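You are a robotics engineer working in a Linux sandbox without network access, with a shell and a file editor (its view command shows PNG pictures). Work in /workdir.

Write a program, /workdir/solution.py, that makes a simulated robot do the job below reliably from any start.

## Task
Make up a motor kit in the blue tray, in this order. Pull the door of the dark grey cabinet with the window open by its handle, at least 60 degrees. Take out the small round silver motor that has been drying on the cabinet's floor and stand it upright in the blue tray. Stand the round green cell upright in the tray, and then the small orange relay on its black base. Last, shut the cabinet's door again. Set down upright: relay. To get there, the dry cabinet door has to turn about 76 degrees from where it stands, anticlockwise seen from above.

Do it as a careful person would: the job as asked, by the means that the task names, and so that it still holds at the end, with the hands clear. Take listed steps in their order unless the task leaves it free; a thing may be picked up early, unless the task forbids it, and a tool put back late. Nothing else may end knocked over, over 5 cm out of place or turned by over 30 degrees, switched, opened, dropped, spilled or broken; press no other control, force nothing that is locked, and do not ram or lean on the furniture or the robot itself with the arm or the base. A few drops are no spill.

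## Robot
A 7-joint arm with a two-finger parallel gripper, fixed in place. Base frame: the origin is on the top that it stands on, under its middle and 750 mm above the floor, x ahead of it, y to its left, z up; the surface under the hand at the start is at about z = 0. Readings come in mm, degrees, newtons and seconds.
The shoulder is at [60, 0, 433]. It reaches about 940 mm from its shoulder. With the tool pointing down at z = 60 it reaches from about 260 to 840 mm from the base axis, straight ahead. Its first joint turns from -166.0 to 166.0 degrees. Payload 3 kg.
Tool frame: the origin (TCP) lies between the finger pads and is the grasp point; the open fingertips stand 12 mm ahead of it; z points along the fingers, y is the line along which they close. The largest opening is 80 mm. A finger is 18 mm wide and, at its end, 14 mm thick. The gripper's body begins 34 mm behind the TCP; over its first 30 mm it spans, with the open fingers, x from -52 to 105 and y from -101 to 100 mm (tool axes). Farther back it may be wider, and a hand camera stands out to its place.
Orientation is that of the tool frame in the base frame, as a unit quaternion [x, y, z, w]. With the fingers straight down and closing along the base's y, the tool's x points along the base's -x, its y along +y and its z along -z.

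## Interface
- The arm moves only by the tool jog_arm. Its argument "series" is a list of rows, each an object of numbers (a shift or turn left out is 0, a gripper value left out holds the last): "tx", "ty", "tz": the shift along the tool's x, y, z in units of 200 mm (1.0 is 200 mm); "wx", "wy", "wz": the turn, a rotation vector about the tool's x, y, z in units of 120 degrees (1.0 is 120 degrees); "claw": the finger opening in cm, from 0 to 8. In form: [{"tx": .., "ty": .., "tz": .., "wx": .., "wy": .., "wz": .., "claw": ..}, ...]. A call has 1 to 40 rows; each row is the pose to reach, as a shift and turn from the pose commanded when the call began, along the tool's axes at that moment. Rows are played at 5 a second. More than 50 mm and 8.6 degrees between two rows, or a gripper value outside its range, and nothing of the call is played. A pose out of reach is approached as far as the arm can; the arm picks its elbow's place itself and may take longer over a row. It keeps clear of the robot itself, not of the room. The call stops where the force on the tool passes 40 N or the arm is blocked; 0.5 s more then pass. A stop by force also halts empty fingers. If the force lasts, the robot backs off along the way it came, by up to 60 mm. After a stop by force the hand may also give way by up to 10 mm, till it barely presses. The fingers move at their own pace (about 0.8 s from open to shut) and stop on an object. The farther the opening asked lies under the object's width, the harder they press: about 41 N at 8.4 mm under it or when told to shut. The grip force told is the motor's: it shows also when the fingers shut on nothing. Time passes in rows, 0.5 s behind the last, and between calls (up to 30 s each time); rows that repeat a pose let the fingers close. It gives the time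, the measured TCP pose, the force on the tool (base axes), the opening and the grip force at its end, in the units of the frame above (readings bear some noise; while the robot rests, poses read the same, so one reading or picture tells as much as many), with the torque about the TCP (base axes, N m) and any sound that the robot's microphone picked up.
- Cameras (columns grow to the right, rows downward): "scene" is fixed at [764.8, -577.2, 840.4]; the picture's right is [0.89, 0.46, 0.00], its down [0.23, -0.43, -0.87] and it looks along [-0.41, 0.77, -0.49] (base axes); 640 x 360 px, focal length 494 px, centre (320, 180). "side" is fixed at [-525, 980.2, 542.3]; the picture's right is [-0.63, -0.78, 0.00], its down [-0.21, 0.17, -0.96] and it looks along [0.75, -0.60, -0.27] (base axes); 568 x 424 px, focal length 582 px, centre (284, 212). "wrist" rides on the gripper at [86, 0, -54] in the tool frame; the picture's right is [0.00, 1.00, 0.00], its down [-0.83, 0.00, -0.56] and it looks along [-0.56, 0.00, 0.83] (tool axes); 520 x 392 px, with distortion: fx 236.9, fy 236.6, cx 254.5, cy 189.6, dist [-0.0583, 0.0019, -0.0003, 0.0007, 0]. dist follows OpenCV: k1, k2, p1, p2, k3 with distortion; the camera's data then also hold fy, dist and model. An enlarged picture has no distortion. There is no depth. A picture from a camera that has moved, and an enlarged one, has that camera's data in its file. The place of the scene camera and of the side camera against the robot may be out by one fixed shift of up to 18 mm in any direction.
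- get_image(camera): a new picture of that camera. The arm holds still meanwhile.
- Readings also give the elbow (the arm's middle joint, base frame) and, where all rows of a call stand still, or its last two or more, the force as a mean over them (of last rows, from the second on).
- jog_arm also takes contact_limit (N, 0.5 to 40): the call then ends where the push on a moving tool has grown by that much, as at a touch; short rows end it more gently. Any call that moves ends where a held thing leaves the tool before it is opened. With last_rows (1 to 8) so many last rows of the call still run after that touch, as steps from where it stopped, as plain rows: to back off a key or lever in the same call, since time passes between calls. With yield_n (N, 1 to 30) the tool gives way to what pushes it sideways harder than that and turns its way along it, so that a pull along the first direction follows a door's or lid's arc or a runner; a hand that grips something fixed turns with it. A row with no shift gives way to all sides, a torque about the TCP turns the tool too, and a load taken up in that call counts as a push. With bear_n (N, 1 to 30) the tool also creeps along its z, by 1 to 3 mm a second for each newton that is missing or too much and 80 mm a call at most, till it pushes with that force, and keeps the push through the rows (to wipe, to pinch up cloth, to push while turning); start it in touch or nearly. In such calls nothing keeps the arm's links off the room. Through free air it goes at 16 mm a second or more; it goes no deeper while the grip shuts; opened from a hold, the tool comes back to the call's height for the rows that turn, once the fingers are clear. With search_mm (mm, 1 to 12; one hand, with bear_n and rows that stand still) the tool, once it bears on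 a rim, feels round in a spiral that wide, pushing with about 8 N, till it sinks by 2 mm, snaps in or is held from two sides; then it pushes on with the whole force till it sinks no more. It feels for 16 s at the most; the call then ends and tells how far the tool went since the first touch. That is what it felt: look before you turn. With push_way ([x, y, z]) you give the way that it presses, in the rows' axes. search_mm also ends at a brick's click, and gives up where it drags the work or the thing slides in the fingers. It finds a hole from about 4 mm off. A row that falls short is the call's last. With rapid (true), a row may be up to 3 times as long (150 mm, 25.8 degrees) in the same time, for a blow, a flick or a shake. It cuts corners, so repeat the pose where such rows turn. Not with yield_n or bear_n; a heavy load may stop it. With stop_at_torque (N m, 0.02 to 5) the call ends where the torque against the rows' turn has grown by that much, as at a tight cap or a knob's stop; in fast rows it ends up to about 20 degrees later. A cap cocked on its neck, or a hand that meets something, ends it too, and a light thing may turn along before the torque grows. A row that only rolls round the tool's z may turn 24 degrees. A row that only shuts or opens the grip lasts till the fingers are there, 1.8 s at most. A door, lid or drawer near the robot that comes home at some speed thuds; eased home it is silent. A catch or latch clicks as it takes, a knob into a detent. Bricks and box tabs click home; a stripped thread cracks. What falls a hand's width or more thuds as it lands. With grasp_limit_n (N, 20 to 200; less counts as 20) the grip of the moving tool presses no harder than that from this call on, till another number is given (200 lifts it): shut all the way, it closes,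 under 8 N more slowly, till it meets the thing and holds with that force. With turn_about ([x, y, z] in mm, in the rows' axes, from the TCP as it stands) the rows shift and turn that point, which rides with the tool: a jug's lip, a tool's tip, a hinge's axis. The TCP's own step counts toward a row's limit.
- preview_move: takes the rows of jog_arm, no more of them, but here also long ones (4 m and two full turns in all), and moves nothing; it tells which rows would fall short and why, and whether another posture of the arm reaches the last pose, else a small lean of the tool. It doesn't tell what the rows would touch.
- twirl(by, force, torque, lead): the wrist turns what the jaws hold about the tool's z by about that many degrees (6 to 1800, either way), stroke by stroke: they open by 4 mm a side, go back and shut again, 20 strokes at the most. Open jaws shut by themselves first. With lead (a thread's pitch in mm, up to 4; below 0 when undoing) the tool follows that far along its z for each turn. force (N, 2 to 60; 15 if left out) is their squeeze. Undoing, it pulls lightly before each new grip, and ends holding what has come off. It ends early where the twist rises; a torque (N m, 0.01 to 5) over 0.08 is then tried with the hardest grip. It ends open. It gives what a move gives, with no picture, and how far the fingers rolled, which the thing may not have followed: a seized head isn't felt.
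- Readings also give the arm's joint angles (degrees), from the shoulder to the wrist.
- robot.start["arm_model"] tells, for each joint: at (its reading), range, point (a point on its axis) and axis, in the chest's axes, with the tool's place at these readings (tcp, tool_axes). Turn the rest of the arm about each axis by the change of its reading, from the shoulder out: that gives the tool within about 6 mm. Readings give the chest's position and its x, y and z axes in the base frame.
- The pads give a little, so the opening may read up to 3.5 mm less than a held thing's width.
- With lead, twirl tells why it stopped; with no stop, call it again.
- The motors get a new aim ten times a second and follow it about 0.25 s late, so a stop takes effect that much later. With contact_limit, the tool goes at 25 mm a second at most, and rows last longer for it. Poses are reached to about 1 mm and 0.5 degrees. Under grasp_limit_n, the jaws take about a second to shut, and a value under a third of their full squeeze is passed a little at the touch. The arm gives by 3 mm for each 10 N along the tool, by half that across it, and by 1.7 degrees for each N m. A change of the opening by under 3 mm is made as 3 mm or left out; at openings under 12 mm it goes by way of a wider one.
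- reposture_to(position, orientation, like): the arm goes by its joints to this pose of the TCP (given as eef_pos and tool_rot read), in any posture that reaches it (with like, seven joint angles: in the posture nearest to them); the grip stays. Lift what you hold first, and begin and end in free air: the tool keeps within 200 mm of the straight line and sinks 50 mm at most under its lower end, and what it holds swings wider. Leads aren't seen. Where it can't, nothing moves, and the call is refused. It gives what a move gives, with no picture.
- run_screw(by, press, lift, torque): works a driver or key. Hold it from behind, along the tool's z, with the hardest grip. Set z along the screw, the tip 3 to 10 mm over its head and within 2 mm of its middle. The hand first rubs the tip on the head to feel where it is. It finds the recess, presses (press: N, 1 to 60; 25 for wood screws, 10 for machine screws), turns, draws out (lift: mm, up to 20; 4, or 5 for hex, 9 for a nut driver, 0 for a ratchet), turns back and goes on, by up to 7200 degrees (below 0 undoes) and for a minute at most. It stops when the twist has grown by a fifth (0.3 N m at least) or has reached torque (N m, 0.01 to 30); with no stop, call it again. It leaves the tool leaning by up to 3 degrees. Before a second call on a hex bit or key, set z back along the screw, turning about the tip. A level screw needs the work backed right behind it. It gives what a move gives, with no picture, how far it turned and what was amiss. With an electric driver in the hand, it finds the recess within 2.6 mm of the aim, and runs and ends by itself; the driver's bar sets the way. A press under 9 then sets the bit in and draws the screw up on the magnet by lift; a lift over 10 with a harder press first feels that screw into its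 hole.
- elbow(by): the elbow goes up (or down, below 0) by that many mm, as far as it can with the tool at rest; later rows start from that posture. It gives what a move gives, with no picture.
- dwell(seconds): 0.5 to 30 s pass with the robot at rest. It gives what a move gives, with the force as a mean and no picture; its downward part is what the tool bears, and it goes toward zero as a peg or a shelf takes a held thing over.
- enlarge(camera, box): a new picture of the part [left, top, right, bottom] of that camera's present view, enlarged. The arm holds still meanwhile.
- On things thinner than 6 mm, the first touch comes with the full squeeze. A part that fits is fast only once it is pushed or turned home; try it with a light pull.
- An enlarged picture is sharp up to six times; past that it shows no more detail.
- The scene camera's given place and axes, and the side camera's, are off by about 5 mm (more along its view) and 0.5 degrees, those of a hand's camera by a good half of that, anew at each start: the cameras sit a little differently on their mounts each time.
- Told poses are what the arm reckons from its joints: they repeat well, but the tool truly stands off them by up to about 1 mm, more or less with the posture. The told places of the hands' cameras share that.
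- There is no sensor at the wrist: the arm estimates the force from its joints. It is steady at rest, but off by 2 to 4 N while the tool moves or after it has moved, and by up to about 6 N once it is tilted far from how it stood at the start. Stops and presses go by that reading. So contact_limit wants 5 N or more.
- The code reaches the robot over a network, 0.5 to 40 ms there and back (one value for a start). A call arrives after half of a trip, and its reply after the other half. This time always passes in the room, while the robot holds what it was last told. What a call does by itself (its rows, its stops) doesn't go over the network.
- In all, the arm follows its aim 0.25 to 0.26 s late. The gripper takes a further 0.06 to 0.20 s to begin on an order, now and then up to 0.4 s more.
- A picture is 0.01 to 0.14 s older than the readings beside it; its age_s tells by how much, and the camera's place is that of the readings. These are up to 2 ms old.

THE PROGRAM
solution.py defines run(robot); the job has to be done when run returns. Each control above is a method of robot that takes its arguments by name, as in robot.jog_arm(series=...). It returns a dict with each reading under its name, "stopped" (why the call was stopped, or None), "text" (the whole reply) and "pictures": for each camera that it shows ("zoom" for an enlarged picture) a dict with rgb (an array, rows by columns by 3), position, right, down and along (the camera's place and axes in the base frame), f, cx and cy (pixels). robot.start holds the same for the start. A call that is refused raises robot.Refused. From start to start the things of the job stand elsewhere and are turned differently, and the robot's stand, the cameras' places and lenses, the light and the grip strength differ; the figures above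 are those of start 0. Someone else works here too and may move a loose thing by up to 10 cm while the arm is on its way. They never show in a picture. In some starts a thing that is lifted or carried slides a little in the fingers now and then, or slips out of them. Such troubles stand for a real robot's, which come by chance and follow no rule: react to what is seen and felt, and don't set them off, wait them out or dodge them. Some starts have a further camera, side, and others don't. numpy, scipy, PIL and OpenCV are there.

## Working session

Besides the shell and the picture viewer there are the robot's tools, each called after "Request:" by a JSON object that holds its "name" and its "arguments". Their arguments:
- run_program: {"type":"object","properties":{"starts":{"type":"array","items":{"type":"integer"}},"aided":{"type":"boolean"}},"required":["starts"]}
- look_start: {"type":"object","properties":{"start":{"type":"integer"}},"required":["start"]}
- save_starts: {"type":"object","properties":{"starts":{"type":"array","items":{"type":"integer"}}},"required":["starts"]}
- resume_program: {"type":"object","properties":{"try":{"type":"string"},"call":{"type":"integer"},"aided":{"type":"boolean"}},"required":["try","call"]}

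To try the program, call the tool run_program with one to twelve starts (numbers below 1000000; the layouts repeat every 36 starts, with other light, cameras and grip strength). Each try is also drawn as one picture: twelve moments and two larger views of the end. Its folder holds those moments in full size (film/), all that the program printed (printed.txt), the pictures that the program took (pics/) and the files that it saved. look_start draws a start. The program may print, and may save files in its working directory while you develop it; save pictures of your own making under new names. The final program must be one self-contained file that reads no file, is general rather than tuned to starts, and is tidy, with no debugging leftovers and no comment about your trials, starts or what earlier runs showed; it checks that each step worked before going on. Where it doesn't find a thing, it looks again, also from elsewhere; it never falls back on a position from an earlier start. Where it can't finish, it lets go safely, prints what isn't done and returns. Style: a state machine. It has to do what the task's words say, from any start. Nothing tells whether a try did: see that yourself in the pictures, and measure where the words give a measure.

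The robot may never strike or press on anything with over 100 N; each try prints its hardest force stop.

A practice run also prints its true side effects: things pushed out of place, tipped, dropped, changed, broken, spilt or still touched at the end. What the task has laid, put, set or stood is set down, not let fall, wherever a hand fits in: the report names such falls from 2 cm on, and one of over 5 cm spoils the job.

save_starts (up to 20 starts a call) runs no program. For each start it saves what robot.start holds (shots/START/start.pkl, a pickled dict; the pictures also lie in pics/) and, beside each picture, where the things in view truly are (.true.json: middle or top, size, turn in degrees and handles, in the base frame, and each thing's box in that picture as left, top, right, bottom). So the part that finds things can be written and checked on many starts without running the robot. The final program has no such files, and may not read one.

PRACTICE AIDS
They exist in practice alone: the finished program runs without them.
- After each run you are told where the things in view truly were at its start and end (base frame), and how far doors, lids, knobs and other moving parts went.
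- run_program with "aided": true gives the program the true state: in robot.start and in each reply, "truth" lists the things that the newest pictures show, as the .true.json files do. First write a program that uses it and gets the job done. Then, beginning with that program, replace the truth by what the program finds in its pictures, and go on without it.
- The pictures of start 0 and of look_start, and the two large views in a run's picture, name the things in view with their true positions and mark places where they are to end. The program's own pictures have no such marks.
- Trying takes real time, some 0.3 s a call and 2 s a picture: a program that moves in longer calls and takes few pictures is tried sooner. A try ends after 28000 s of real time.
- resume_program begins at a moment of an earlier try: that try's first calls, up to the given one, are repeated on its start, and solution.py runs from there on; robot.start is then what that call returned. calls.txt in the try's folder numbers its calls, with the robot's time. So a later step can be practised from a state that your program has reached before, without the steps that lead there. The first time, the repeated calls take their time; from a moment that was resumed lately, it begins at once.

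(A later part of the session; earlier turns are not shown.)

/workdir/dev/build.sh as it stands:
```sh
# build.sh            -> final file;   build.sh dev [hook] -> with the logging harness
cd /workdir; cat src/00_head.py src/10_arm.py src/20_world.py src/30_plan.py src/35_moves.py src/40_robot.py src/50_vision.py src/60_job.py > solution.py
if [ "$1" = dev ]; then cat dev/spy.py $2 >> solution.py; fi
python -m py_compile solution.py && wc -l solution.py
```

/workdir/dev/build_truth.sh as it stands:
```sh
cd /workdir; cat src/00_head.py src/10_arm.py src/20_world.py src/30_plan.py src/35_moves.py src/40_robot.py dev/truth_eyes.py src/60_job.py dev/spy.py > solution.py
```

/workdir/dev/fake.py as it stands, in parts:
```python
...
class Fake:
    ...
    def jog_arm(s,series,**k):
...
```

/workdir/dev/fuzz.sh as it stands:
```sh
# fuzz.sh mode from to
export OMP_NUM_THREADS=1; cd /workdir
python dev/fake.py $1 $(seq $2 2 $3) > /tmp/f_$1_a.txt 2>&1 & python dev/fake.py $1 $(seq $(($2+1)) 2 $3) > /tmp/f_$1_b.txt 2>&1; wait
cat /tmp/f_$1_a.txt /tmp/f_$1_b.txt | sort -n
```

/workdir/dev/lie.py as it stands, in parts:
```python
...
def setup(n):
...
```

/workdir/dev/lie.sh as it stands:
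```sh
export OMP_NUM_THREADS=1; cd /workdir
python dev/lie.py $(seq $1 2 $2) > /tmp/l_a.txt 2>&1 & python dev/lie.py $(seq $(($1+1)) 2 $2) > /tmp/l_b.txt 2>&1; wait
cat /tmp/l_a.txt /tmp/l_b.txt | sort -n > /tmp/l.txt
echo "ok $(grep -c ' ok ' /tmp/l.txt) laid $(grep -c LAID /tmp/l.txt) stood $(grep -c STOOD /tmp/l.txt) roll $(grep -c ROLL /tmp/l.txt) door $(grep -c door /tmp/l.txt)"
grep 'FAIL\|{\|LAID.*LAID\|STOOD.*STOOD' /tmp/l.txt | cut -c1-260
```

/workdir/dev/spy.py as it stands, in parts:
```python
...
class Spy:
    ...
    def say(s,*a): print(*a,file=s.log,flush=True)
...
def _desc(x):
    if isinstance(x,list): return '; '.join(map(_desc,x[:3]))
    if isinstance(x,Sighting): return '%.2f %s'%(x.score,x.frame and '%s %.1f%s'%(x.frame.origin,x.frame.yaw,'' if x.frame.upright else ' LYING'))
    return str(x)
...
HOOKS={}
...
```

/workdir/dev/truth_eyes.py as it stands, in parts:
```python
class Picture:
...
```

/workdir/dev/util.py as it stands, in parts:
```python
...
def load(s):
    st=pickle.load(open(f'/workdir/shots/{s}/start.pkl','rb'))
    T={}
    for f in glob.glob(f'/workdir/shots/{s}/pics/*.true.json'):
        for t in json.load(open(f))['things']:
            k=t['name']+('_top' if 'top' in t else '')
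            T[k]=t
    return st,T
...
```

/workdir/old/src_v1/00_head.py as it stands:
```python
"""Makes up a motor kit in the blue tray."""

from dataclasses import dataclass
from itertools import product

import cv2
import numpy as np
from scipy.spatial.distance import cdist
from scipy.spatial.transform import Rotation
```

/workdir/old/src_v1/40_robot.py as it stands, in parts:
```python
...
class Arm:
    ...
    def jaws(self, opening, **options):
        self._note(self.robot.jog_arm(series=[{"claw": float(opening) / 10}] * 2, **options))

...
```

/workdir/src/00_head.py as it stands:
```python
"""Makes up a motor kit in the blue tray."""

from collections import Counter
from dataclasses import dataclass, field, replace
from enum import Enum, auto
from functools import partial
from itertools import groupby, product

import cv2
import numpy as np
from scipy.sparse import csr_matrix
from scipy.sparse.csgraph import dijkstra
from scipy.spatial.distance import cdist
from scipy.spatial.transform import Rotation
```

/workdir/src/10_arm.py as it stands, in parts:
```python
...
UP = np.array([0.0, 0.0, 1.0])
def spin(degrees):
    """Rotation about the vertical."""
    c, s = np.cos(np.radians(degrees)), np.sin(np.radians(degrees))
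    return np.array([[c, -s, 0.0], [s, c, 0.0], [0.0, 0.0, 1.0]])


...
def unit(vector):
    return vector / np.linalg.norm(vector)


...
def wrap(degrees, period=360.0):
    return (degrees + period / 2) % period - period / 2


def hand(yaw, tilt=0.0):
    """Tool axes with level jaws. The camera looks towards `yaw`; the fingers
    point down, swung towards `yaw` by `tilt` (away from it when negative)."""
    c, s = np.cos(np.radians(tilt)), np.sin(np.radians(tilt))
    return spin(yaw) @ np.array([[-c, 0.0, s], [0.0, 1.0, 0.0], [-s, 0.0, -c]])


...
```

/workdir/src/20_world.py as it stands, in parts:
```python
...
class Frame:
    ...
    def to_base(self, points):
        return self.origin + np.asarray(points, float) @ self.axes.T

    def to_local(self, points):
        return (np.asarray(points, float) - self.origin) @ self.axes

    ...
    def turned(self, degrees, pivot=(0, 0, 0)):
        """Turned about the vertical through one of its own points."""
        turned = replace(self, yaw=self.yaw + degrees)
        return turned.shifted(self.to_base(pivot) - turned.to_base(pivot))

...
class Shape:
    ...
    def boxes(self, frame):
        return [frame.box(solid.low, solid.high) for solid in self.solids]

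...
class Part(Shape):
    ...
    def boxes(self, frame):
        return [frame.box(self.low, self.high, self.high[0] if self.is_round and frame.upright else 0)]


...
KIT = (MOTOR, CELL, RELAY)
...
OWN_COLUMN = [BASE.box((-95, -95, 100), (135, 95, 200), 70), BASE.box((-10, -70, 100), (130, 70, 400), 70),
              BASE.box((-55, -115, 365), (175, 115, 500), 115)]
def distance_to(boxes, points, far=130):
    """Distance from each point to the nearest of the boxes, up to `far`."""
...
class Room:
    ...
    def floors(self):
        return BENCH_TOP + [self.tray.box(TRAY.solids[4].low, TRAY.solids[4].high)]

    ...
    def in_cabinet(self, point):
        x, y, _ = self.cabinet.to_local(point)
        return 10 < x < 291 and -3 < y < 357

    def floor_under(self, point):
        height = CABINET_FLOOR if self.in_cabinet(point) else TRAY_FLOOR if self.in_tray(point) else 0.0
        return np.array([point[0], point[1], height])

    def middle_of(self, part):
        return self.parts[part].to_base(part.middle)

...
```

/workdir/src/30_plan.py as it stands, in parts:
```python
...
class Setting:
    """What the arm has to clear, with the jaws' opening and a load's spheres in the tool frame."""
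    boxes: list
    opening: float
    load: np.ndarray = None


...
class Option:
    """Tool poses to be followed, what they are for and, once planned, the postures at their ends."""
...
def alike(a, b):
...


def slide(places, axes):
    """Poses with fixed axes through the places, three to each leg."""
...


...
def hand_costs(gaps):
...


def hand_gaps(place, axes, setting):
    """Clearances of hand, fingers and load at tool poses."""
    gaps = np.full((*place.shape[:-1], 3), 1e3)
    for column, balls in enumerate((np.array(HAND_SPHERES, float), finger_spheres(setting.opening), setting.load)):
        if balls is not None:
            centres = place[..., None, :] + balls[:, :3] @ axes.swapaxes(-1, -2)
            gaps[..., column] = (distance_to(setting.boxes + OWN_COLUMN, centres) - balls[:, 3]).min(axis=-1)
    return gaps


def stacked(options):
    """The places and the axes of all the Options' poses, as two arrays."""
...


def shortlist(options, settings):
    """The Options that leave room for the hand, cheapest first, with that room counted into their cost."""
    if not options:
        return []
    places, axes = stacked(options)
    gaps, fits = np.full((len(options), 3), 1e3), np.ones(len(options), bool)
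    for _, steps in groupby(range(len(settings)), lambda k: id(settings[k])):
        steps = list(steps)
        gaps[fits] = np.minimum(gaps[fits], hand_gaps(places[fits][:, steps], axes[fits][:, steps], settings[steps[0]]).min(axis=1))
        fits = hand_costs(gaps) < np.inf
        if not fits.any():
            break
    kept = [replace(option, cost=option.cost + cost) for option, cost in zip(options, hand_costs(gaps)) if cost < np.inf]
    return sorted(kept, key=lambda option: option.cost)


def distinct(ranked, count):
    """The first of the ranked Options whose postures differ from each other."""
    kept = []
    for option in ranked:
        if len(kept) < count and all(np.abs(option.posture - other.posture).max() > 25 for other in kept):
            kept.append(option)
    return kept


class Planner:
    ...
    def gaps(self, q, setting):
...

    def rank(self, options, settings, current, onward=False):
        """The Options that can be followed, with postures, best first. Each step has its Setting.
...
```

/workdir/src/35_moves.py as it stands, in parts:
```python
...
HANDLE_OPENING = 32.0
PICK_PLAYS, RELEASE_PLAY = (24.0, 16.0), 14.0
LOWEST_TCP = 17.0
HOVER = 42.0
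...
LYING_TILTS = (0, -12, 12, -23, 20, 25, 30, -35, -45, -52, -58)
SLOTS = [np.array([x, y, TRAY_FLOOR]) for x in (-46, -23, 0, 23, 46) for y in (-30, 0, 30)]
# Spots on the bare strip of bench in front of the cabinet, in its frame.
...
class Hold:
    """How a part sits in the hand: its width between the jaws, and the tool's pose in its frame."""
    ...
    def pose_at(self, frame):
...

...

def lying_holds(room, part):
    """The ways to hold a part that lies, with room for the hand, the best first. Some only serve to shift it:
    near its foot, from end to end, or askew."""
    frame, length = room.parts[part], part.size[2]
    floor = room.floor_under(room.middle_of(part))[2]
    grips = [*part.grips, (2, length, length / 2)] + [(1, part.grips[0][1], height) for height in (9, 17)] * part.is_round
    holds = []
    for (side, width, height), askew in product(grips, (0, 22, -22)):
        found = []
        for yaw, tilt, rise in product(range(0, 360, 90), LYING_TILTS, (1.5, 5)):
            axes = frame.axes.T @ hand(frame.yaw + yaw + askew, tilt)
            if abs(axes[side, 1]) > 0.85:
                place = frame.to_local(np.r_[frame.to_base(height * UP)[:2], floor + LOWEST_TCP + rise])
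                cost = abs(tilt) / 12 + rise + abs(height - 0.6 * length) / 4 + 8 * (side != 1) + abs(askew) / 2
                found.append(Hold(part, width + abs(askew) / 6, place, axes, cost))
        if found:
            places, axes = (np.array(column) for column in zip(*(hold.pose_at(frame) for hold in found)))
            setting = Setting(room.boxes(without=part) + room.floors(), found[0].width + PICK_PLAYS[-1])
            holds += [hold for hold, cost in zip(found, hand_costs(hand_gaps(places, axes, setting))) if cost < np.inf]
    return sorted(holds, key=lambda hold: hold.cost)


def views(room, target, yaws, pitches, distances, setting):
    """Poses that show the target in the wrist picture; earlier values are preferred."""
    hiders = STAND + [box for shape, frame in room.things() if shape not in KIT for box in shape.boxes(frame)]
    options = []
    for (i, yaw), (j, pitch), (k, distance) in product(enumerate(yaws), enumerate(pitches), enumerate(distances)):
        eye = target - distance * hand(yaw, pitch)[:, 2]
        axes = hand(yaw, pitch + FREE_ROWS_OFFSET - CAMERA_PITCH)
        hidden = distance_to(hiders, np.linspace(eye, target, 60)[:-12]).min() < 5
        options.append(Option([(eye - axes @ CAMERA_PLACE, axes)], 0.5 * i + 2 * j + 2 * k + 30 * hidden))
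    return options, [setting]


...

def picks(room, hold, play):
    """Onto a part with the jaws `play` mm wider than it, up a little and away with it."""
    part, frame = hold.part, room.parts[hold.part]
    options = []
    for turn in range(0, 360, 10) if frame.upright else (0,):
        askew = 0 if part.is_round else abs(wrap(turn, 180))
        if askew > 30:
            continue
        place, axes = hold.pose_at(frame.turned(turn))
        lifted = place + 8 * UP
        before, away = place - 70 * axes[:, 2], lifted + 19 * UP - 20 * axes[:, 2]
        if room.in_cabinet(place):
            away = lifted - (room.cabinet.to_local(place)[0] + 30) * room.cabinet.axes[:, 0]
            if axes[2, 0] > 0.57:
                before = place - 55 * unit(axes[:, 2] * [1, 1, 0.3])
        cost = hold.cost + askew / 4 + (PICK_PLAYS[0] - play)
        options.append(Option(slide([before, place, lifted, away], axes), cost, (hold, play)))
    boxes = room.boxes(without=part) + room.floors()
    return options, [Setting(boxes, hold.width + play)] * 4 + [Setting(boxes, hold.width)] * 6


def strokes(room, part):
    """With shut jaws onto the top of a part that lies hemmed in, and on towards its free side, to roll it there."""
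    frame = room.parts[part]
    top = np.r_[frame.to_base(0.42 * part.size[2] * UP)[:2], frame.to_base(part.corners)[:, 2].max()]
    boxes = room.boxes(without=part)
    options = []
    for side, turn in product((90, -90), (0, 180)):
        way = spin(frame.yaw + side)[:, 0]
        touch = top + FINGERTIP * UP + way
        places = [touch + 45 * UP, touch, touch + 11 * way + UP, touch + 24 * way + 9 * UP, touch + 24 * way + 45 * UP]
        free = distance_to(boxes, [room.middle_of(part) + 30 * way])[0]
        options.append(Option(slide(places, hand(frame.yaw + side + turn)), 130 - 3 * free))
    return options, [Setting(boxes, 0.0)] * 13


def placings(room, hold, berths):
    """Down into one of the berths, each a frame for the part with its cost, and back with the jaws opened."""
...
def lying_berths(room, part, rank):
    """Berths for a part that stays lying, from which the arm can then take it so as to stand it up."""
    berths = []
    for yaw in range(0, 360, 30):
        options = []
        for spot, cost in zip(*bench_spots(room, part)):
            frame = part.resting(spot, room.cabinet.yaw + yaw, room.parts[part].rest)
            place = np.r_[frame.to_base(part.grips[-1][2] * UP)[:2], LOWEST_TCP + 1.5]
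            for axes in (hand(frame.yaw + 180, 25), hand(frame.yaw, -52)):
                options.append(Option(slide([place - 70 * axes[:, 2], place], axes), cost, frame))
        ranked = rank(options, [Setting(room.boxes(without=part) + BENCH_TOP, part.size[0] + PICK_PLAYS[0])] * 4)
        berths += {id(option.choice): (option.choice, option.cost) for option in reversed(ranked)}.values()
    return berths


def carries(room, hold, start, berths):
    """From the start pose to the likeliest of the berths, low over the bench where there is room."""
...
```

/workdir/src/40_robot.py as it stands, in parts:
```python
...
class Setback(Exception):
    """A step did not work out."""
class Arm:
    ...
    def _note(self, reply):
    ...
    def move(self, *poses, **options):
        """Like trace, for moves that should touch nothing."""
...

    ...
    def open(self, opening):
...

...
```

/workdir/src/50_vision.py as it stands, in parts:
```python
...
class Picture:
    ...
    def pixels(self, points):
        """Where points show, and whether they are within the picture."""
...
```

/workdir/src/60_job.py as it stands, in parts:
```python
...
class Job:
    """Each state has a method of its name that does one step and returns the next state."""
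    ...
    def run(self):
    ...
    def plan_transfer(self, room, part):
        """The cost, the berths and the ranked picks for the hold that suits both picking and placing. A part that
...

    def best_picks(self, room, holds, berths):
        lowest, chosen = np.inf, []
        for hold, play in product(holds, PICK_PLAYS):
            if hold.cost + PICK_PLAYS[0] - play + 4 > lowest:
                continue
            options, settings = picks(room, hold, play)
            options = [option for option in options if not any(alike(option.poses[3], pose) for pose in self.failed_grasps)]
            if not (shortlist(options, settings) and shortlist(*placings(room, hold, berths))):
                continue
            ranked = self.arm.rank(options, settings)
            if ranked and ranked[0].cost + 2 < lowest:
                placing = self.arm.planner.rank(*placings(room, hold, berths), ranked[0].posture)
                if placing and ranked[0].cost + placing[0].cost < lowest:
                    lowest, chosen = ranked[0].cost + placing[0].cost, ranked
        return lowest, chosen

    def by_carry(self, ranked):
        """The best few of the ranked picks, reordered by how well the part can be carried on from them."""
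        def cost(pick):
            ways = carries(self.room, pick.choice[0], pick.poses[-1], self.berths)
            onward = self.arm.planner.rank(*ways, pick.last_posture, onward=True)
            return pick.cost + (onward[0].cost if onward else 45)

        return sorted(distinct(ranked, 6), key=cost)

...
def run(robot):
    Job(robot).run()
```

```bash
cd /workdir; cp -r src old/src_v5; python - <<'E'
import re
p='src/35_moves.py'; s=open(p).read()
old=s[s.index('def lying_holds'):s.index('def views')]
new='''def lying_holds(room, part):
    """The ways to hold a part that lies, with room for the hand, the best first. Some only serve to shift it:
    near its foot, from end to end, or askew."""
    frame, length = room.parts[part], part.size[2]
    floor = room.floor_under(room.middle_of(part))[2]
    grips = [*part.grips, (2, length, length / 2)] + [(1, part.grips[0][1], height) for height in (9, 17)] * part.is_round
    holds = []
    for (side, width, height), askew, yaw in product(grips, (0, 14, -14, 28, -28), range(0, 360, 90)):
        across = spin(frame.yaw + yaw + askew)[:, 1]
        if abs(frame.axes[:, side] @ across) < 0.8:
            continue
        found = []
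        for tilt, rise, aside in product(LYING_TILTS, (1.5, 5, 7.5), (0, 5, -5)[:3 if side == 2 else 1]):
            place = np.r_[frame.to_base(height * UP)[:2], floor + LOWEST_TCP + rise] + aside * spin(frame.yaw)[:, 1]
            cost = abs(tilt) / 12 + rise + abs(aside) + abs(height - 0.6 * length) / 4 + 8 * (side != 1) + abs(askew) / 2
            axes = hand(frame.yaw + yaw + askew, tilt)
            found.append(Hold(part, width + abs(askew) / 6, frame.to_local(place), frame.axes.T @ axes, cost))
        places, axes = (np.array(column) for column in zip(*(hold.pose_at(frame) for hold in found)))
        setting = Setting(room.boxes(without=part) + room.floors(), found[0].width + TIGHT_PLAY, slack=TIGHT_SLACK)
        costs = hand_costs(hand_gaps(places, axes, setting)) + [hold.cost for hold in found]
        for same_tilt in np.split(np.arange(len(found)), len(LYING_TILTS)):
            if costs[same_tilt].min() < np.inf:
                holds.append(found[same_tilt[costs[same_tilt].argmin()]])
    return sorted(holds, key=lambda hold: hold.cost)


'''
s=s.replace(old,new)
s=s.replace('''PICK_PLAYS, RELEASE_PLAY = (24.0, 16.0), 14.0
''','''# How much wider than a part the jaws are opened. The tight play is a last resort; with it the
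# hand may come closer to things, by as much as its spheres stand out from it.
TIGHT_PLAY, TIGHT_SLACK = 9.0, 3.0
PICK_PLAYS, RELEASE_PLAY = {24.0: 0, 16.0: 8, TIGHT_PLAY: 45}, 14.0
''')
old=s[s.index('def picks'):s.index('def strokes')]
new='''def picks(room, hold, play):
    """Onto a part with the jaws `play` mm wider than it, up a little and away with it."""
    part, frame = hold.part, room.parts[hold.part]
    options = []
    for turn, rise in product(range(0, 360, 10), [19]) if frame.upright else product([0], (19, 0)):
        askew = 0 if part.is_round else abs(wrap(turn, 180))
        if askew > 30:
            continue
        place, axes = hold.pose_at(frame.turned(turn))
        lifted = place + (8 if rise else 3) * UP
        before, away = place - 70 * axes[:, 2], lifted + rise * UP - (20 if rise else 45) * axes[:, 2]
        if room.in_cabinet(place):
            away = lifted - (room.cabinet.to_local(place)[0] + 30) * room.cabinet.axes[:, 0]
            if axes[2, 0] > 0.57:
                before = place - 55 * unit(axes[:, 2] * [1, 1, 0.3])
        cost = hold.cost + askew / 4 + PICK_PLAYS[play] + 10 * (not rise)
        options.append(Option(slide([before, place, lifted, away], axes), cost, (hold, play)))
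    shut = Setting(room.boxes(without=part) + room.floors(), hold.width, slack=TIGHT_SLACK * (play == TIGHT_PLAY))
    return options, [replace(shut, opening=hold.width + play)] * 4 + [shut] * 6


'''
s=s.replace(old,new)
s=s.replace("part.size[0] + PICK_PLAYS[0])] * 4)","part.size[0] + max(PICK_PLAYS))] * 4)")
open(p,'w').write(s)
p='src/30_plan.py'; s=open(p).read()
s=s.replace('''    """What the arm has to clear, with the jaws' opening and a load's spheres in the tool frame."""
    boxes: list
    opening: float
    load: np.ndarray = None
''','''    """What the arm has to clear, the jaws' opening, a load's spheres in the tool frame, and how much less
    clearance than usual will do for the hand."""
    boxes: list
    opening: float
    load: np.ndarray = None
    slack: float = 0.0
''')
s=s.replace('''            gaps[..., column] = (distance_to(setting.boxes + OWN_COLUMN, centres) - balls[:, 3]).min(axis=-1)
    return gaps
''','''            gaps[..., column] = (distance_to(setting.boxes + OWN_COLUMN, centres) - balls[:, 3]).min(axis=-1)
    return gaps + setting.slack
''')
open(p,'w').write(s)
p='src/60_job.py'; s=open(p).read()
s=s.replace("if hold.cost + PICK_PLAYS[0] - play + 4 > lowest:","if hold.cost + PICK_PLAYS[play] + 4 > lowest:")
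open(p,'w').write(s)
E
time sh dev/lie.sh 0 35
```

```text
Still running in the background as job /tmp/bash_jobs.1000/e45bfd32c564 (pid 1283).
```

```bash
cat /tmp/l_a.txt /tmp/l_b.txt | sort -n | cut -c1-200
```

```text
0 ok 30s motor [-67. 211.] -44 | m(54,24,89)LAID 16 z42 | m(27,35,64) 26 z42 {'pick: the jaws shut to 26 mm, not to 32 mm': 1}
1 ok 33s relay [-92. 291.] 102 tray[30. -4.] 113 | r(26,13,95)LAID 17 z42 | r(16,19,70)STOOD 26 z42 | r(16,20,0) 12 z42 
2 ok 19s motor [-41. 201.] 139 | m(29,29,56)LAID 14 z42 | m(27,35,64) 26 z42 
3 ok 6s motor [-216.  214.] 13 | m(27,35,70) 37 z72 
4 ok 39s cell [-210.  253.] -46 tray[ 23. -54.] 125 | c(50,25,89)LAID 18 z42 | c(26,42,64) 15 z42 
5 ok 30s cell [-61. 177.] 84 | c(50,25,90)LAID 18 z42 | c(26,42,70) 22 z42 
6 ok 3s motor [-101.  256.] -160 tray[ 32. -16.] -162 | m(27,35,70) 26 z42 
7 ok 66s relay [-314.  230.] -109 | r(16,19,95)LAID 16 z42 | r(16,19,70)STOOD 11 z42 | r(16,20,0) 10 z42 
8 ok 24s relay [-181.  232.] 65 tray[-46.  12.] 79 | r(28,11,96)LAID 22 z72 | r(26,18,74)STOOD 20 z42 | r(16,20,0) 10 z42 
9 FAIL 371s motor [-104.  269.] -78 tray[44. 43.] 2 | ROLL | ROLL {'pick: the jaws shut to 26 mm, not to 32 mm': 9}
10 ok 12s motor [ -6. 227.] -90 | m(49,25,90)LAID 32 z42 | m(27,35,64) 20 z42 
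11 ok 15s motor [-34. 207.] 47 | m(51,24,99)LAID 19 z42 | m(27,35,64) 31 z42 
12 ok 19s relay [-426.  315.] 86 | r(16,19,70)STOOD 13 z42 | r(16,20,0) 8 z42 
13 ok 41s relay [-267.  294.] -35 | r(16,19,95)LAID 9 z42 | r(16,19,70)STOOD 10 z42 | r(16,20,0) 10 z72 
14 ok 21s motor [-65. 287.] -88 tray[-26.  43.] 1 | m(49,24,89)LAID 19 z42 | m(27,35,64) 31 z42 
15 ok 26s cell [-398.   56.] 169 | c(50,25,89)LAID 35 z42 | c(26,42,64) 17 z42 
16 ok 44s motor [-40. 232.] -166 | m(29,9,56)LAID 14 z42 | m(27,35,64) 37 z42 {'pick: the jaws shut to 26 mm, not to 32 mm': 2}
18 ok 24s cell [-46. 305.] -85 | c(50,25,89)LAID 22 z42 | c(26,42,64) 9 z-1 
20 ok 45s motor [-135.  227.] 170 tray[ 32. -43.] -180 | ROLL | ROLL | m(27,35,70) 25 z42 
22 ok 41s motor [-113.  321.] 18 tray[-26.   8.] 75 | m(27,35,89)LAID 14 z42 | m(27,35,64) 26 z42 
24 ok 9s motor [-124.  275.] -65 | m(27,29,64) 30 z42 
26 ok 33s motor [-205.  214.] 157 tray[ 49. -33.] -114 | ROLL | m(27,29,59) 21 z42 
28 ok 44s relay [-241.  169.] -63 | r(26,18,112)LAID 11 z42 | r(26,18,74)STOOD 18 z42 | r(16,20,0) 14 z42 
30 ok 51s motor [-76. 189.] -80 tray[ 2. 39.] 37 | m(54,24,100)LAID 22 z42 | m(27,35,64) 33 z42 {'pick: the jaws shut to 26 mm, not to 32 mm': 2}
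32 ok 7s cell [-370.  250.] -163 | c(26,42,70) 22 z42 
34 ok 13s relay [-244.  299.] -131 | r(16,19,50)STOOD 24 z42 | r(16,20,0) 11 z72 
```

```bash
kill -- -$(cat /tmp/bash_jobs.1000/e45bfd32c564/pid); cd /workdir; python - <<'E'
p='src/35_moves.py'; s=open(p).read()
old=s[s.index('def lying_holds'):s.index('def views')]
new='''def lying_holds(room, part):
    """The ways to hold a part that lies, with room for the hand, the best first. Some only serve to shift it:
    near its foot, or from end to end."""
    frame, length = room.parts[part], part.size[2]
    floor = room.floor_under(room.middle_of(part))[2]
    grips = [*part.grips, (2, length, length / 2)] + [(1, part.grips[0][1], height) for height in (9, 17)] * part.is_round
    boxes, holds = room.boxes(without=part) + room.floors(), []
    for (side, width, height), yaw, tilt in product(grips, range(0, 360, 90), LYING_TILTS):
        axes = frame.axes.T @ hand(frame.yaw + yaw, tilt)
        if abs(axes[side, 1]) < 0.8:
            continue
        found = []
        for rise, aside in product((1.5, 5, 7.5), (0, 5, -5) if side == 2 else (0,)):
            place = np.r_[frame.to_base(height * UP)[:2], floor + LOWEST_TCP + rise] + aside * spin(frame.yaw)[:, 1]
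            cost = abs(tilt) / 12 + rise + abs(aside) + abs(height - 0.6 * length) / 4 + 8 * (side != 1)
            found.append(Hold(part, width, frame.to_local(place), axes, cost))
        grasps = [Option([hold.pose_at(frame.turned(turn, hold.place))], hold.cost + abs(turn) / 2, hold)
                  for hold in found for turn in LYING_TURNS]
        holds += [grasp.choice for grasp in shortlist(grasps, [Setting(boxes, width + 9, slack=TIGHT_SLACK)])[:1]]
    return sorted(holds, key=lambda hold: hold.cost)


'''
s=s.replace(old,new)
old=s[s.index('# How much wider'):s.index('LOWEST_TCP =')]
s=s.replace(old,'''# How much wider than a part the jaws are opened, with the slack and the cost of that. As a last resort
# the hand may come closer to things, by as much as its spheres stand out from it.
TIGHT_SLACK = 3.0
PICK_PLAYS = ((24, 0, 0), (16, 0, 8), (9, 0, 25), (24, TIGHT_SLACK, 40), (16, TIGHT_SLACK, 45), (9, TIGHT_SLACK, 50))
RELEASE_PLAY = 14.0
''')
s=s.replace("SLOTS = [","LYING_TURNS = (0, 10, -10, 19, -19, 30, -30)\nSLOTS = [",1)
old=s[s.index('def picks'):s.index('def strokes')]
new='''def picks(room, hold, shunned):
    """Onto a part, up a little and away with it; a part that is taken askew turns into line between the jaws.
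    Yields Options and Settings for one opening after another, each pick with the first that suits it."""
    part, frame = hold.part, room.parts[hold.part]
    options = []
    for turn, rise in product(range(-180, 180, 10), [19]) if frame.upright else product(LYING_TURNS, (19, 0)):
        askew = 0 if part.is_round and frame.upright else abs(wrap(turn, 180))
        place, axes = hold.pose_at(frame.turned(turn, hold.place))
        lifted = place + (8 if rise else 3) * UP
        before, away = place - 70 * axes[:, 2], lifted + rise * UP - (20 if rise else 45) * axes[:, 2]
        if room.in_cabinet(place):
            away = lifted - (room.cabinet.to_local(place)[0] + 30) * room.cabinet.axes[:, 0]
            if axes[2, 0] > 0.57:
                before = place - 55 * unit(axes[:, 2] * [1, 1, 0.3])
        if askew <= 30 and not any(alike((place, axes), pose) for pose in shunned):
            least_play = 8 + askew * (0.25 if frame.upright else 0.42)
            cost = hold.cost + askew / (4 if frame.upright else 2) + 10 * (not rise)
            options.append(Option(slide([before, place, lifted, away], axes), cost, least_play))
    boxes = room.boxes(without=part) + room.floors()
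    for play, slack, cost in PICK_PLAYS:
        if options:
            settings = [Setting(boxes, hold.width + play, slack=slack)] * 4 + [Setting(boxes, hold.width, slack=slack)] * 6
            suits = (room_costs(options, settings) < np.inf) & [option.choice <= play for option in options]
            if suits.any():
                yield [Option(option.poses, option.cost + cost, (hold, play)) for option in compress(options, suits)], settings
            options = list(compress(options, ~suits))


'''
s=s.replace(old,new)
s=s.replace("part.size[0] + max(PICK_PLAYS))] * 4)","part.size[0] + PICK_PLAYS[0][0])] * 4)")
open(p,'w').write(s)
p='src/30_plan.py'; s=open(p).read()
old=s[s.index('def shortlist'):s.index('def distinct')]
new='''def room_costs(options, settings):
    """What the hand's clearance costs along each of the Options; infinite where it has no room."""
    places, axes = stacked(options)
    gaps, fits = np.full((len(options), 3), 1e3), np.ones(len(options), bool)
    for _, steps in groupby(range(len(settings)), lambda k: id(settings[k])):
        steps = list(steps)
        gaps[fits] = np.minimum(gaps[fits], hand_gaps(places[fits][:, steps], axes[fits][:, steps], settings[steps[0]]).min(axis=1))
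        fits = hand_costs(gaps) < np.inf
        if not fits.any():
            break
    return hand_costs(gaps)


def shortlist(options, settings):
    """The Options that leave room for the hand, cheapest first, with that room counted into their cost."""
    costs = room_costs(options, settings) if options else []
    kept = [replace(option, cost=option.cost + cost) for option, cost in zip(options, costs) if cost < np.inf]
    return sorted(kept, key=lambda option: option.cost)


'''
s=s.replace(old,new); open(p,'w').write(s)
p='src/00_head.py'; s=open(p).read(); s=s.replace("import groupby, product","import compress, groupby, product"); open(p,'w').write(s)
p='src/60_job.py'; s=open(p).read()
old=s[s.index('    def best_picks'):s.index('    def by_carry')]
new='''    def best_picks(self, room, holds, berths):
        lowest, chosen = np.inf, []
        for hold in holds:
            if hold.cost + 4 > lowest:
                break
            ways = placings(room, hold, berths)
            if not shortlist(*ways):
                continue
            for options, settings in picks(room, hold, self.failed_grasps):
                ranked = self.arm.rank([option for option in options if option.cost + 4 < lowest], settings)
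                if ranked and ranked[0].cost + 2 < lowest:
                    placing = self.arm.planner.rank(*ways, ranked[0].posture)
                    if not placing:
                        break
                    if ranked[0].cost + placing[0].cost < lowest:
                        lowest, chosen = ranked[0].cost + placing[0].cost, ranked
        return lowest, chosen

'''
s=s.replace(old,new); open(p,'w').write(s)
E
cat > dev/prof.py <<'E'
import sys,cProfile,pstats
exec(open('/workdir/dev/lie.py').read().split("if __name__=='__main__':\n    for n")[0])
j,part,d=setup(int(sys.argv[1])); print(d)
cProfile.run('r=j.plan_transfer(j.room,part)','/tmp/prof'); print(r[0],r[2] and r[2][0].choice[1])
pstats.Stats('/tmp/prof').sort_stats('cumtime').print_stats(14)
E
export OMP_NUM_THREADS=1; timeout 250 python dev/prof.py 17 | cut -c1-120 | grep -v '^$' & timeout 250 python dev/prof.py 9 | cut -c1-120| grep -v '^$' >/tmp/p9; wait; cat /tmp/p9
```

```text
motor [-58. 219.] -50
118.35457037823733 24
Tue Dec 29 02:42:49 2026    /tmp/prof
         3910608 function calls in 23.794 seconds
   Ordered by: cumulative time
   List reduced from 197 to 14 due to restriction <14>
   ncalls  tottime  percall  cumtime  percall filename:lineno(function)
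        1    0.000    0.000   23.812   23.812 {built-in method builtins.exec}
        1    0.000    0.000   23.811   23.811 <string>:1(<module>)
        1    0.001    0.001   23.811   23.811 <string>:1620(plan_transfer)
      115    0.002    0.000   21.533    0.187 <string>:492(rank)
        1    0.028    0.028   21.364   21.364 <string>:1634(best_picks)
       91    0.110    0.001   20.990    0.231 <string>:504(_followable)
      273    0.127    0.000   16.337    0.060 <string>:541(_route_costs)
     2559    3.376    0.001   15.063    0.006 <string>:126(track)
       77    0.000    0.000   12.608    0.164 <string>:947(rank)
    11601    2.690    0.000    8.415    0.001 <string>:117(forward)
    13887    5.218    0.000    5.286    0.000 <string>:108(_links)
     6217    2.564    0.000    5.016    0.001 <string>:291(distance_to)
     2286    0.075    0.000    3.633    0.002 <string>:483(link_gaps)
   136754    2.059    0.000    2.059    0.000 <string>:307(signed_length)
motor [-104.  269.] -78 tray[44. 43.] 2
200 []
Tue Dec 29 02:42:34 2026    /tmp/prof
         2471885 function calls in 8.842 seconds
   Ordered by: cumulative time
   List reduced from 205 to 14 due to restriction <14>
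   ncalls  tottime  percall  cumtime  percall filename:lineno(function)
        1    0.000    0.000    8.860    8.860 {built-in method builtins.exec}
        1    0.000    0.000    8.860    8.860 <string>:1(<module>)
        1    0.003    0.003    8.860    8.860 <string>:1620(plan_transfer)
        3    0.043    0.014    6.072    2.024 <string>:1634(best_picks)
      641    0.071    0.000    3.536    0.006 <string>:445(room_costs)
     1042    0.277    0.000    3.181    0.003 <string>:430(hand_gaps)
     2502    1.577    0.001    3.103    0.001 <string>:291(distance_to)
      101    0.198    0.002    2.419    0.024 <string>:785(placings)
        1    0.008    0.008    2.247    2.247 <string>:830(lying_berths)
       12    0.000    0.000    2.151    0.179 <string>:947(rank)
       12    0.000    0.000    2.151    0.179 <string>:492(rank)
       12    0.016    0.001    2.094    0.174 <string>:504(_followable)
      245    0.009    0.000    2.017    0.008 <string>:458(shortlist)
       66    0.035    0.001    1.879    0.028 <string>:742(picks)
```

```bash
cd /workdir; time timeout 570 sh dev/lie.sh 0 35 || (pkill -f lie.py; cat /tmp/l_a.txt /tmp/l_b.txt | sort -n | grep 'FAIL\|{' | cut -c1-200; wc -l /tmp/l_a.txt /tmp/l_b.txt)
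```

```text
ok 36 laid 18 stood 8 roll 3 door 0
real	6m33.849s
user	11m34.971s
sys	0m2.020s
```

```bash
cd /workdir; cat dev/v.py dev/data.py dev/comp.py dev/crops.py; ls runs/*/data.pkl
```

```text
import sys,time; sys.path.insert(0,'/workdir/dev')
from data import *
exec(''.join(open(f'/workdir/src/{n}.py').read() for n in '00_head 10_arm 20_world 30_plan 35_moves 50_vision'.split()))
cv2.setNumThreads(1)
NAMES={'motor':'damp motor','cell':'cell with a tab','relay':'open relay'}
def tframe(t): return Frame(np.array([*t['centre'][:2],t['foot_top_z'][0]],float),t['yaw'])
def overlay(pic,shape,frame,radius=None,px=200):
    radius=radius or np.linalg.norm(shape.size)*0.7; P=Patch(pic,frame.to_base(shape.middle),px//2,2*radius/px,[],[])
    f=cast(shape,frame,P.eye,P.rays)[1]; e=(f!=np.roll(f,1,0))|(f!=np.roll(f,1,1)); im=P.rgb[:,:,::-1].astype(np.uint8).copy(); im[e]=(255,0,255); return im

def truecab(D,x):
    o,R=hframe([y for y in D if y['run']==x['run'] and 'damp motor' in y['truth'] and 'dry cabinet door' in y['truth']][0]['truth']); return Frame(o,heading(R[:,0]))
_c={}
def corr(D,x):
    if x['run'] not in _c:
        s=[y for y in D if y['run']==x['run'] and y['tag'].startswith('survey')][0]; _c[x['run']]=camera_correction(Picture(s['pic']),s['last']['opening'])
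    return _c[x['run']]
def trueroom(D,x):
    T=x['truth']; r=Room(truecab(D,x),T['dry cabinet door']['now'])
    if 'blue board tray' in T: r.tray=tframe(T['blue board tray'])
    for p in KIT:
        if NAMES[p.name] in T and T[NAMES[p.name]]['tilt']<5: r.parts[p]=tframe(T[NAMES[p.name]])
    return r
import sys; sys.path.insert(0,'/workdir/dev')
from util import *
def alldata(pat='runs/*/data.pkl'):
    out=[]
    for f in sorted(glob.glob('/workdir/'+pat)):
        d=pickle.load(open(f,'rb'))
        if d and isinstance(d[0],dict):
            for i,x in enumerate(d):
                x['run']=f.split('/')[-2]; x['i']=i
                for k in ('position','right','down','along'): x['pic'][k]=np.array(x['pic'][k],float)
                out.append(x)
    return out
def montage(ims,cols,out,labels=None,w=None):
    w=w or max(i.shape[1] for i in ims); h=int(max(i.shape[0]*w/i.shape[1] for i in ims))
    L=[]
    for k,im in enumerate(ims):
        sc=w/im.shape[1]
        if abs(sc-1)>1e-3: im=cv2.resize(im,(w,int(im.shape[0]*sc)),interpolation=cv2.INTER_CUBIC if sc>1 else cv2.INTER_AREA)
        o=np.zeros((h,w,3),np.uint8); o[:im.shape[0]]=im[:h]
        if labels: cv2.putText(o,str(labels[k]),(3,14),0,0.45,(0,0,0),3); cv2.putText(o,str(labels[k]),(3,14),0,0.45,(0,255,255),1)
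        L.append(o)
    while len(L)%cols: L.append(np.zeros_like(L[0]))
    cv2.imwrite(out,np.vstack([np.hstack(L[i:i+cols]) for i in range(0,len(L),cols)]))
if __name__=='__main__':
    D=[x for x in alldata() if x['tag']==sys.argv[1]]
    montage([x['pic']['rgb'][:,:,::-1].copy() for x in D[:12]],4,'/workdir/dev/a.png',[x['run']+' '+x['tag'] for x in D],w=480)
exec(open('/workdir/dev/v.py').read())
import pickle
def comps(P,room,part,frame):
    scale=0.7; centre=frame.to_base(part.middle); half=int(np.linalg.norm(part.size)/2/scale*1.05)+4
    colours=sorted({s.colour for s in part.solids}-{None})
    p=Patch(P,centre,half+3,scale,colours,room.things(without=part)+[(STAND_PLATE,BASE)])
    r=(p.features[3:-3,3:-3]*p.template(part,frame,half)).sum((0,1)); return r[:2].sum(),r[2:].sum()
def roomof(x):
    r=x['room']; R=Room(Frame(*r['cab']),r['door'],r['tray'] and Frame(*r['tray']))
    return R
out=[]
for run in sys.argv[1:]:
    D=alldata(f'runs/{run}/data.pkl')
    for x in D[:60]:
        if x['room']['cab'] is None or x['room']['tray'] is None or not x['tag'].startswith(('locate','check','pick')): continue
        if 'damp motor' not in x['truth']: continue
        P=Picture(x['pic'],250,x['corr']); R=roomof(x); t=x['truth']['damp motor']; c=np.array(t['centre'],float)
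        d=P.axes@[0,-0.25,1]; target=P.eye+d*(-P.eye[2]/min(d[2],-0.3))
        if R.in_cabinet(c) and P.pixels(c)[1]: target=c
        for s in find_part([P],R,MOTOR,target,170,True)[:3]:
            m=s.frame.to_base(MOTOR.middle); true=np.linalg.norm(m-c)<7 and s.frame.upright==(t['tilt']<10)
            e,k=comps(P,R,MOTOR,s.frame)
            out.append((run,x['i'],true,s.frame.upright,'cab' if R.in_cabinet(m) else 'tray' if R.in_tray(m) else 'bench',s.score,e,k,np.linalg.norm(m-P.eye),np.linalg.norm(m-c)))
pickle.dump(out,open('/tmp/comp_%s.pkl'%sys.argv[1],'wb'))
from data import *
NAMES={'motor':'damp motor','cell':'cell with a tab','relay':'open relay'}
D=alldata(); ims=[];lab=[]
for tag,part in [a.split(':') for a in sys.argv[1:]]:
    k=0
    for x in D:
        if x['tag']==tag and k<12 and NAMES[part] in x['truth']:
            t=x['truth'][NAMES[part]]; px,z=proj(x['pic'],t['centre']); r=45*x['pic']['f']/z; k+=1
            M=np.array([[80/r,0,80-px[0]*80/r],[0,80/r,80-px[1]*80/r]])
            ims.append(cv2.warpAffine(x['pic']['rgb'][:,:,::-1],M,(160,160),flags=cv2.INTER_CUBIC)); lab.append(x['run'][-2:]+' '+tag[:8])
    while len(ims)%12: ims.append(np.zeros((160,160,3),np.uint8)); lab.append('')
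montage(ims,12,'/workdir/dev/a.png',lab)
runs/005_start0/data.pkl
runs/006_start1/data.pkl
runs/007_start30/data.pkl
runs/008_start36/data.pkl
runs/008_start38/data.pkl
runs/008_start40/data.pkl
runs/008_start45/data.pkl
runs/008_start51/data.pkl
runs/008_start52/data.pkl
runs/008_start54/data.pkl
runs/008_start59/data.pkl
runs/008_start60/data.pkl
runs/008_start63/data.pkl
runs/008_start64/data.pkl
runs/008_start67/data.pkl
runs/009_start36/data.pkl
runs/009_start45/data.pkl
runs/010_start36/data.pkl
runs/010_start40/data.pkl
runs/011_start36/data.pkl
runs/011_start38/data.pkl
runs/011_start45/data.pkl
runs/011_start51/data.pkl
runs/011_start52/data.pkl
runs/011_start54/data.pkl
runs/011_start59/data.pkl
runs/011_start60/data.pkl
runs/011_start63/data.pkl
runs/011_start64/data.pkl
runs/011_start67/data.pkl
```

```bash
cd /workdir
python - <<'E'
import sys; sys.path.insert(0,'/workdir/dev')
from util import *
nat=[[round(v) for v in load(n%36)[0]['joint angles']] for n in (45,38,64,21)]
allj=[tuple(round(v) for v in load(n)[0]['joint angles']) for n in range(36)]
print(nat,len(set(allj)))
print([ (n,load(n)[0]['eef_pos']) for n in (9,2,28,21,0,4,15,16,18,23,24,27,31)])
E
```

```text
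[[49, -26, 2, 139, 1, 67, 51], [58, -15, 32, 132, 9, 61, 84], [73, -25, 14, 146, 7, 58, 82], [2, -25, -43, 138, -19, 62, -29]] 36
[(9, [313.5, 318.1, 470.9]), (2, [47.9, 472.8, 433.6]), (28, [79.5, 403.0, 415.4]), (21, [376.0, -307.2, 427.0]), (0, [232.9, 313.2, 386.0]), (4, [378.2, -303.8, 429.3]), (15, [453.4, -71.1, 476.9]), (16, [350.3, -335.8, 438.4]), (18, [432.6, 242.1, 488.5]), (23, [185.1, 487.3, 445.5]), (24, [468.8, 126.0, 403.0]), (27, [484.8, -11.1, 444.3]), (31, [103.8, -391.8, 482.8])]
```

```bash
cd /workdir; cat > dev/inject.py <<'E'


# ---- dev: drop a part on purpose to exercise the recovery; collect enlarged pictures ----
NATURAL=np.array([[313.5,318.1,470.9],[47.9,472.8,433.6],[79.5,403.0,415.4],[376.0,-307.2,427.0]])
INJ={}
def _plan(j):
    if not INJ:
        p=np.array(SPY.start['eef_pos']); r=np.random.default_rng(int(abs(p).sum()*10)+SEED)
        INJ.update(victim=None if np.linalg.norm(NATURAL-p,axis=1).min()<5 else KIT[r.choice(3,p=[.7,.3,0])],share=r.uniform(-.15,1.1))
        SPY.say('INJECT plan',INJ['victim'] and INJ['victim'].name,INJ['share'])
SEED=1
def _drop(j):
    INJ['victim']=None; a=j.arm; SPY.say('INJECT drop')
    SPY.jog_arm(series=[{'claw':7.5}]*2); a.held_width=None; SPY.jog_arm(series=[{'tz':-0.03}]*2); a._note(SPY.jog_arm(series=[{'claw':0.0}]*2))
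    raise Setback('what the jaws held has slipped')
def _carry(j,fn):
    _plan(j)
    if j.hold.part is INJ['victim']:
        ranked=j.arm.rank(*carries(j.room,j.hold,j.arm.pose,j.berths),onward=True)
        if ranked:
            P=ranked[0].poses[:-7]; k=int(np.clip(INJ['share'],0,1)*len(P))
            if k: j.arm.move(*P[:k])
            if j.arm.place[2]<95:
                up=(j.arm.place*[1,1,0]+95*UP,j.arm.axes)
                if j.arm.rank([Option([up])],[Setting(j.room.boxes(),80)],onward=True): j.arm.move(up)
        _drop(j)
    return fn(j)
HOOKS['carry']=_carry
_confirm=Job.confirm
def confirm(j,part,seen,picture):
    n=SPY.n; r=_confirm(j,part,seen,picture)
    if SPY.n>n and part in j.touched:
        m=seen.frame.to_base(part.middle); P=Picture(SPY.data[-1]['pic']); (x,y),ok=P.pixels(m); h=60*P.focal[0]/np.linalg.norm(m-P.eye)
        try:
            z=SPY.r.enlarge(camera='wrist',box=[int(max(0,x-h*1.33)),int(max(0,y-h)),int(min(519,x+h*1.33)),int(min(391,y+h))])['pictures']['zoom']; SPY.n+=1
            SPY.data.append(dict(SPY.data[-1],tag='zoom '+part.name,pic=z,cand=(seen.score,seen.frame.origin,seen.frame.yaw,seen.frame.rest)))
            SPY.say(SPY.n,'ZOOM',len(SPY.data)-1,_desc(globals()['find_part']([Picture(z,None,j.correction)],j.room,part,m,10,True)))
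        except Exception as e: SPY.say('zoom failed',repr(e))
    return r
Job.confirm=confirm
E
sh dev/build.sh dev dev/inject.py; time timeout 560 sh dev/fuzz.sh plain 0 19 | cut -c1-200
```

```text
1811 solution.py
0 ok 28s 99 hops 0 | door76 | m(27,24,29) 26 z42 | c(26,31,19) 14 z42 | r(16,20,10) 21 z42 | door0 
1 ok 25s 100 hops 0 | door76 | m(27,24,29) 21 z42 | c(26,31,19) 12 z42 | r(16,20,0) 16 z42 | door0 
2 ok 33s 101 hops 0 | door76 | m(27,24,29) 19 z42 | c(26,31,19) 15 z42 | r(16,20,10) 14 z42 | door0 
3 ok 25s 102 hops 0 | door76 | m(27,29,29) 21 z42 | c(26,42,19) 23 z42 | r(16,20,10) 17 z42 | door0 
4 ok 32s 109 hops 0 | door76 | m(27,29,29) 18 z42 | c(26,31,19) 14 z42 | r(26,20,0) 16 z72 | door0 
5 ok 33s 103 hops 0 | door84 | m(27,24,29) 19 z42 | c(26,31,19) 17 z42 | r(16,20,0) 8 z42 | door0 
6 ok 28s 100 hops 0 | door76 | m(27,24,29) 21 z42 | c(26,31,19) 11 z42 | r(16,20,0) 14 z42 | door0 
7 ok 30s 99 hops 0 | door76 | m(27,29,29) 19 z42 | c(26,42,19) 14 z42 | r(16,20,0) 12 z72 | door0 
8 ok 25s 106 hops 0 | door76 | m(27,29,29) 18 z42 | c(26,31,19) 13 z42 | r(16,20,19) 28 z72 | door0 
9 ok 26s 102 hops 0 | door76 | m(27,29,29) 12 z42 | c(26,31,29) 17 z42 | r(16,20,0) 14 z72 | door0 
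10 ok 28s 101 hops 0 | door76 | m(27,24,29) 19 z42 | c(26,31,19) 13 z42 | r(16,20,0) 11 z42 | door0 
11 ok 19s 106 hops 0 | door76 | m(27,24,29) 20 z42 | c(26,31,19) 11 z42 | r(16,20,0) 15 z72 | door0 
12 ok 31s 103 hops 0 | door76 | m(27,24,29) 16 z42 | c(26,31,19) 13 z42 | r(16,20,0) 15 z42 | door0 
13 ok 21s 102 hops 0 | door76 | m(27,24,29) 17 z42 | c(26,31,19) 12 z42 | r(16,20,0) 12 z42 | door0 
14 ok 31s 101 hops 0 | door76 | m(27,29,29) 12 z42 | c(26,31,19) 15 z42 | r(16,20,0) 16 z42 | door0 
15 ok 67s 122 hops 0 | door84 | m(27,24,29) 20 z72 | c(26,31,19) 15 z42 | r(16,20,10) 21 z72 | door0 
16 ok 46s 117 hops 11 | door68 | m(27,24,29) 16 z42 | c(26,42,19) 9 z-1 | r(16,20,0) 13 z42 | door0 
17 ok 32s 120 hops 14 | door76 | m(27,24,29) 17 z42 | c(26,31,19) 10 z-1 | r(16,20,0) 11 z42 | door0 
18 ok 32s 97 hops 0 | door84 | m(27,29,29) 16 z72 | c(26,31,19) 16 z42 | r(16,20,0) 12 z42 | door0 
19 ok 32s 106 hops 0 | door76 | m(27,24,29) 16 z42 | c(26,31,19) 12 z42 | r(16,20,0) 13 z42 | door0 
real	5m14.685s
user	10m16.657s
sys	0m3.183s
```

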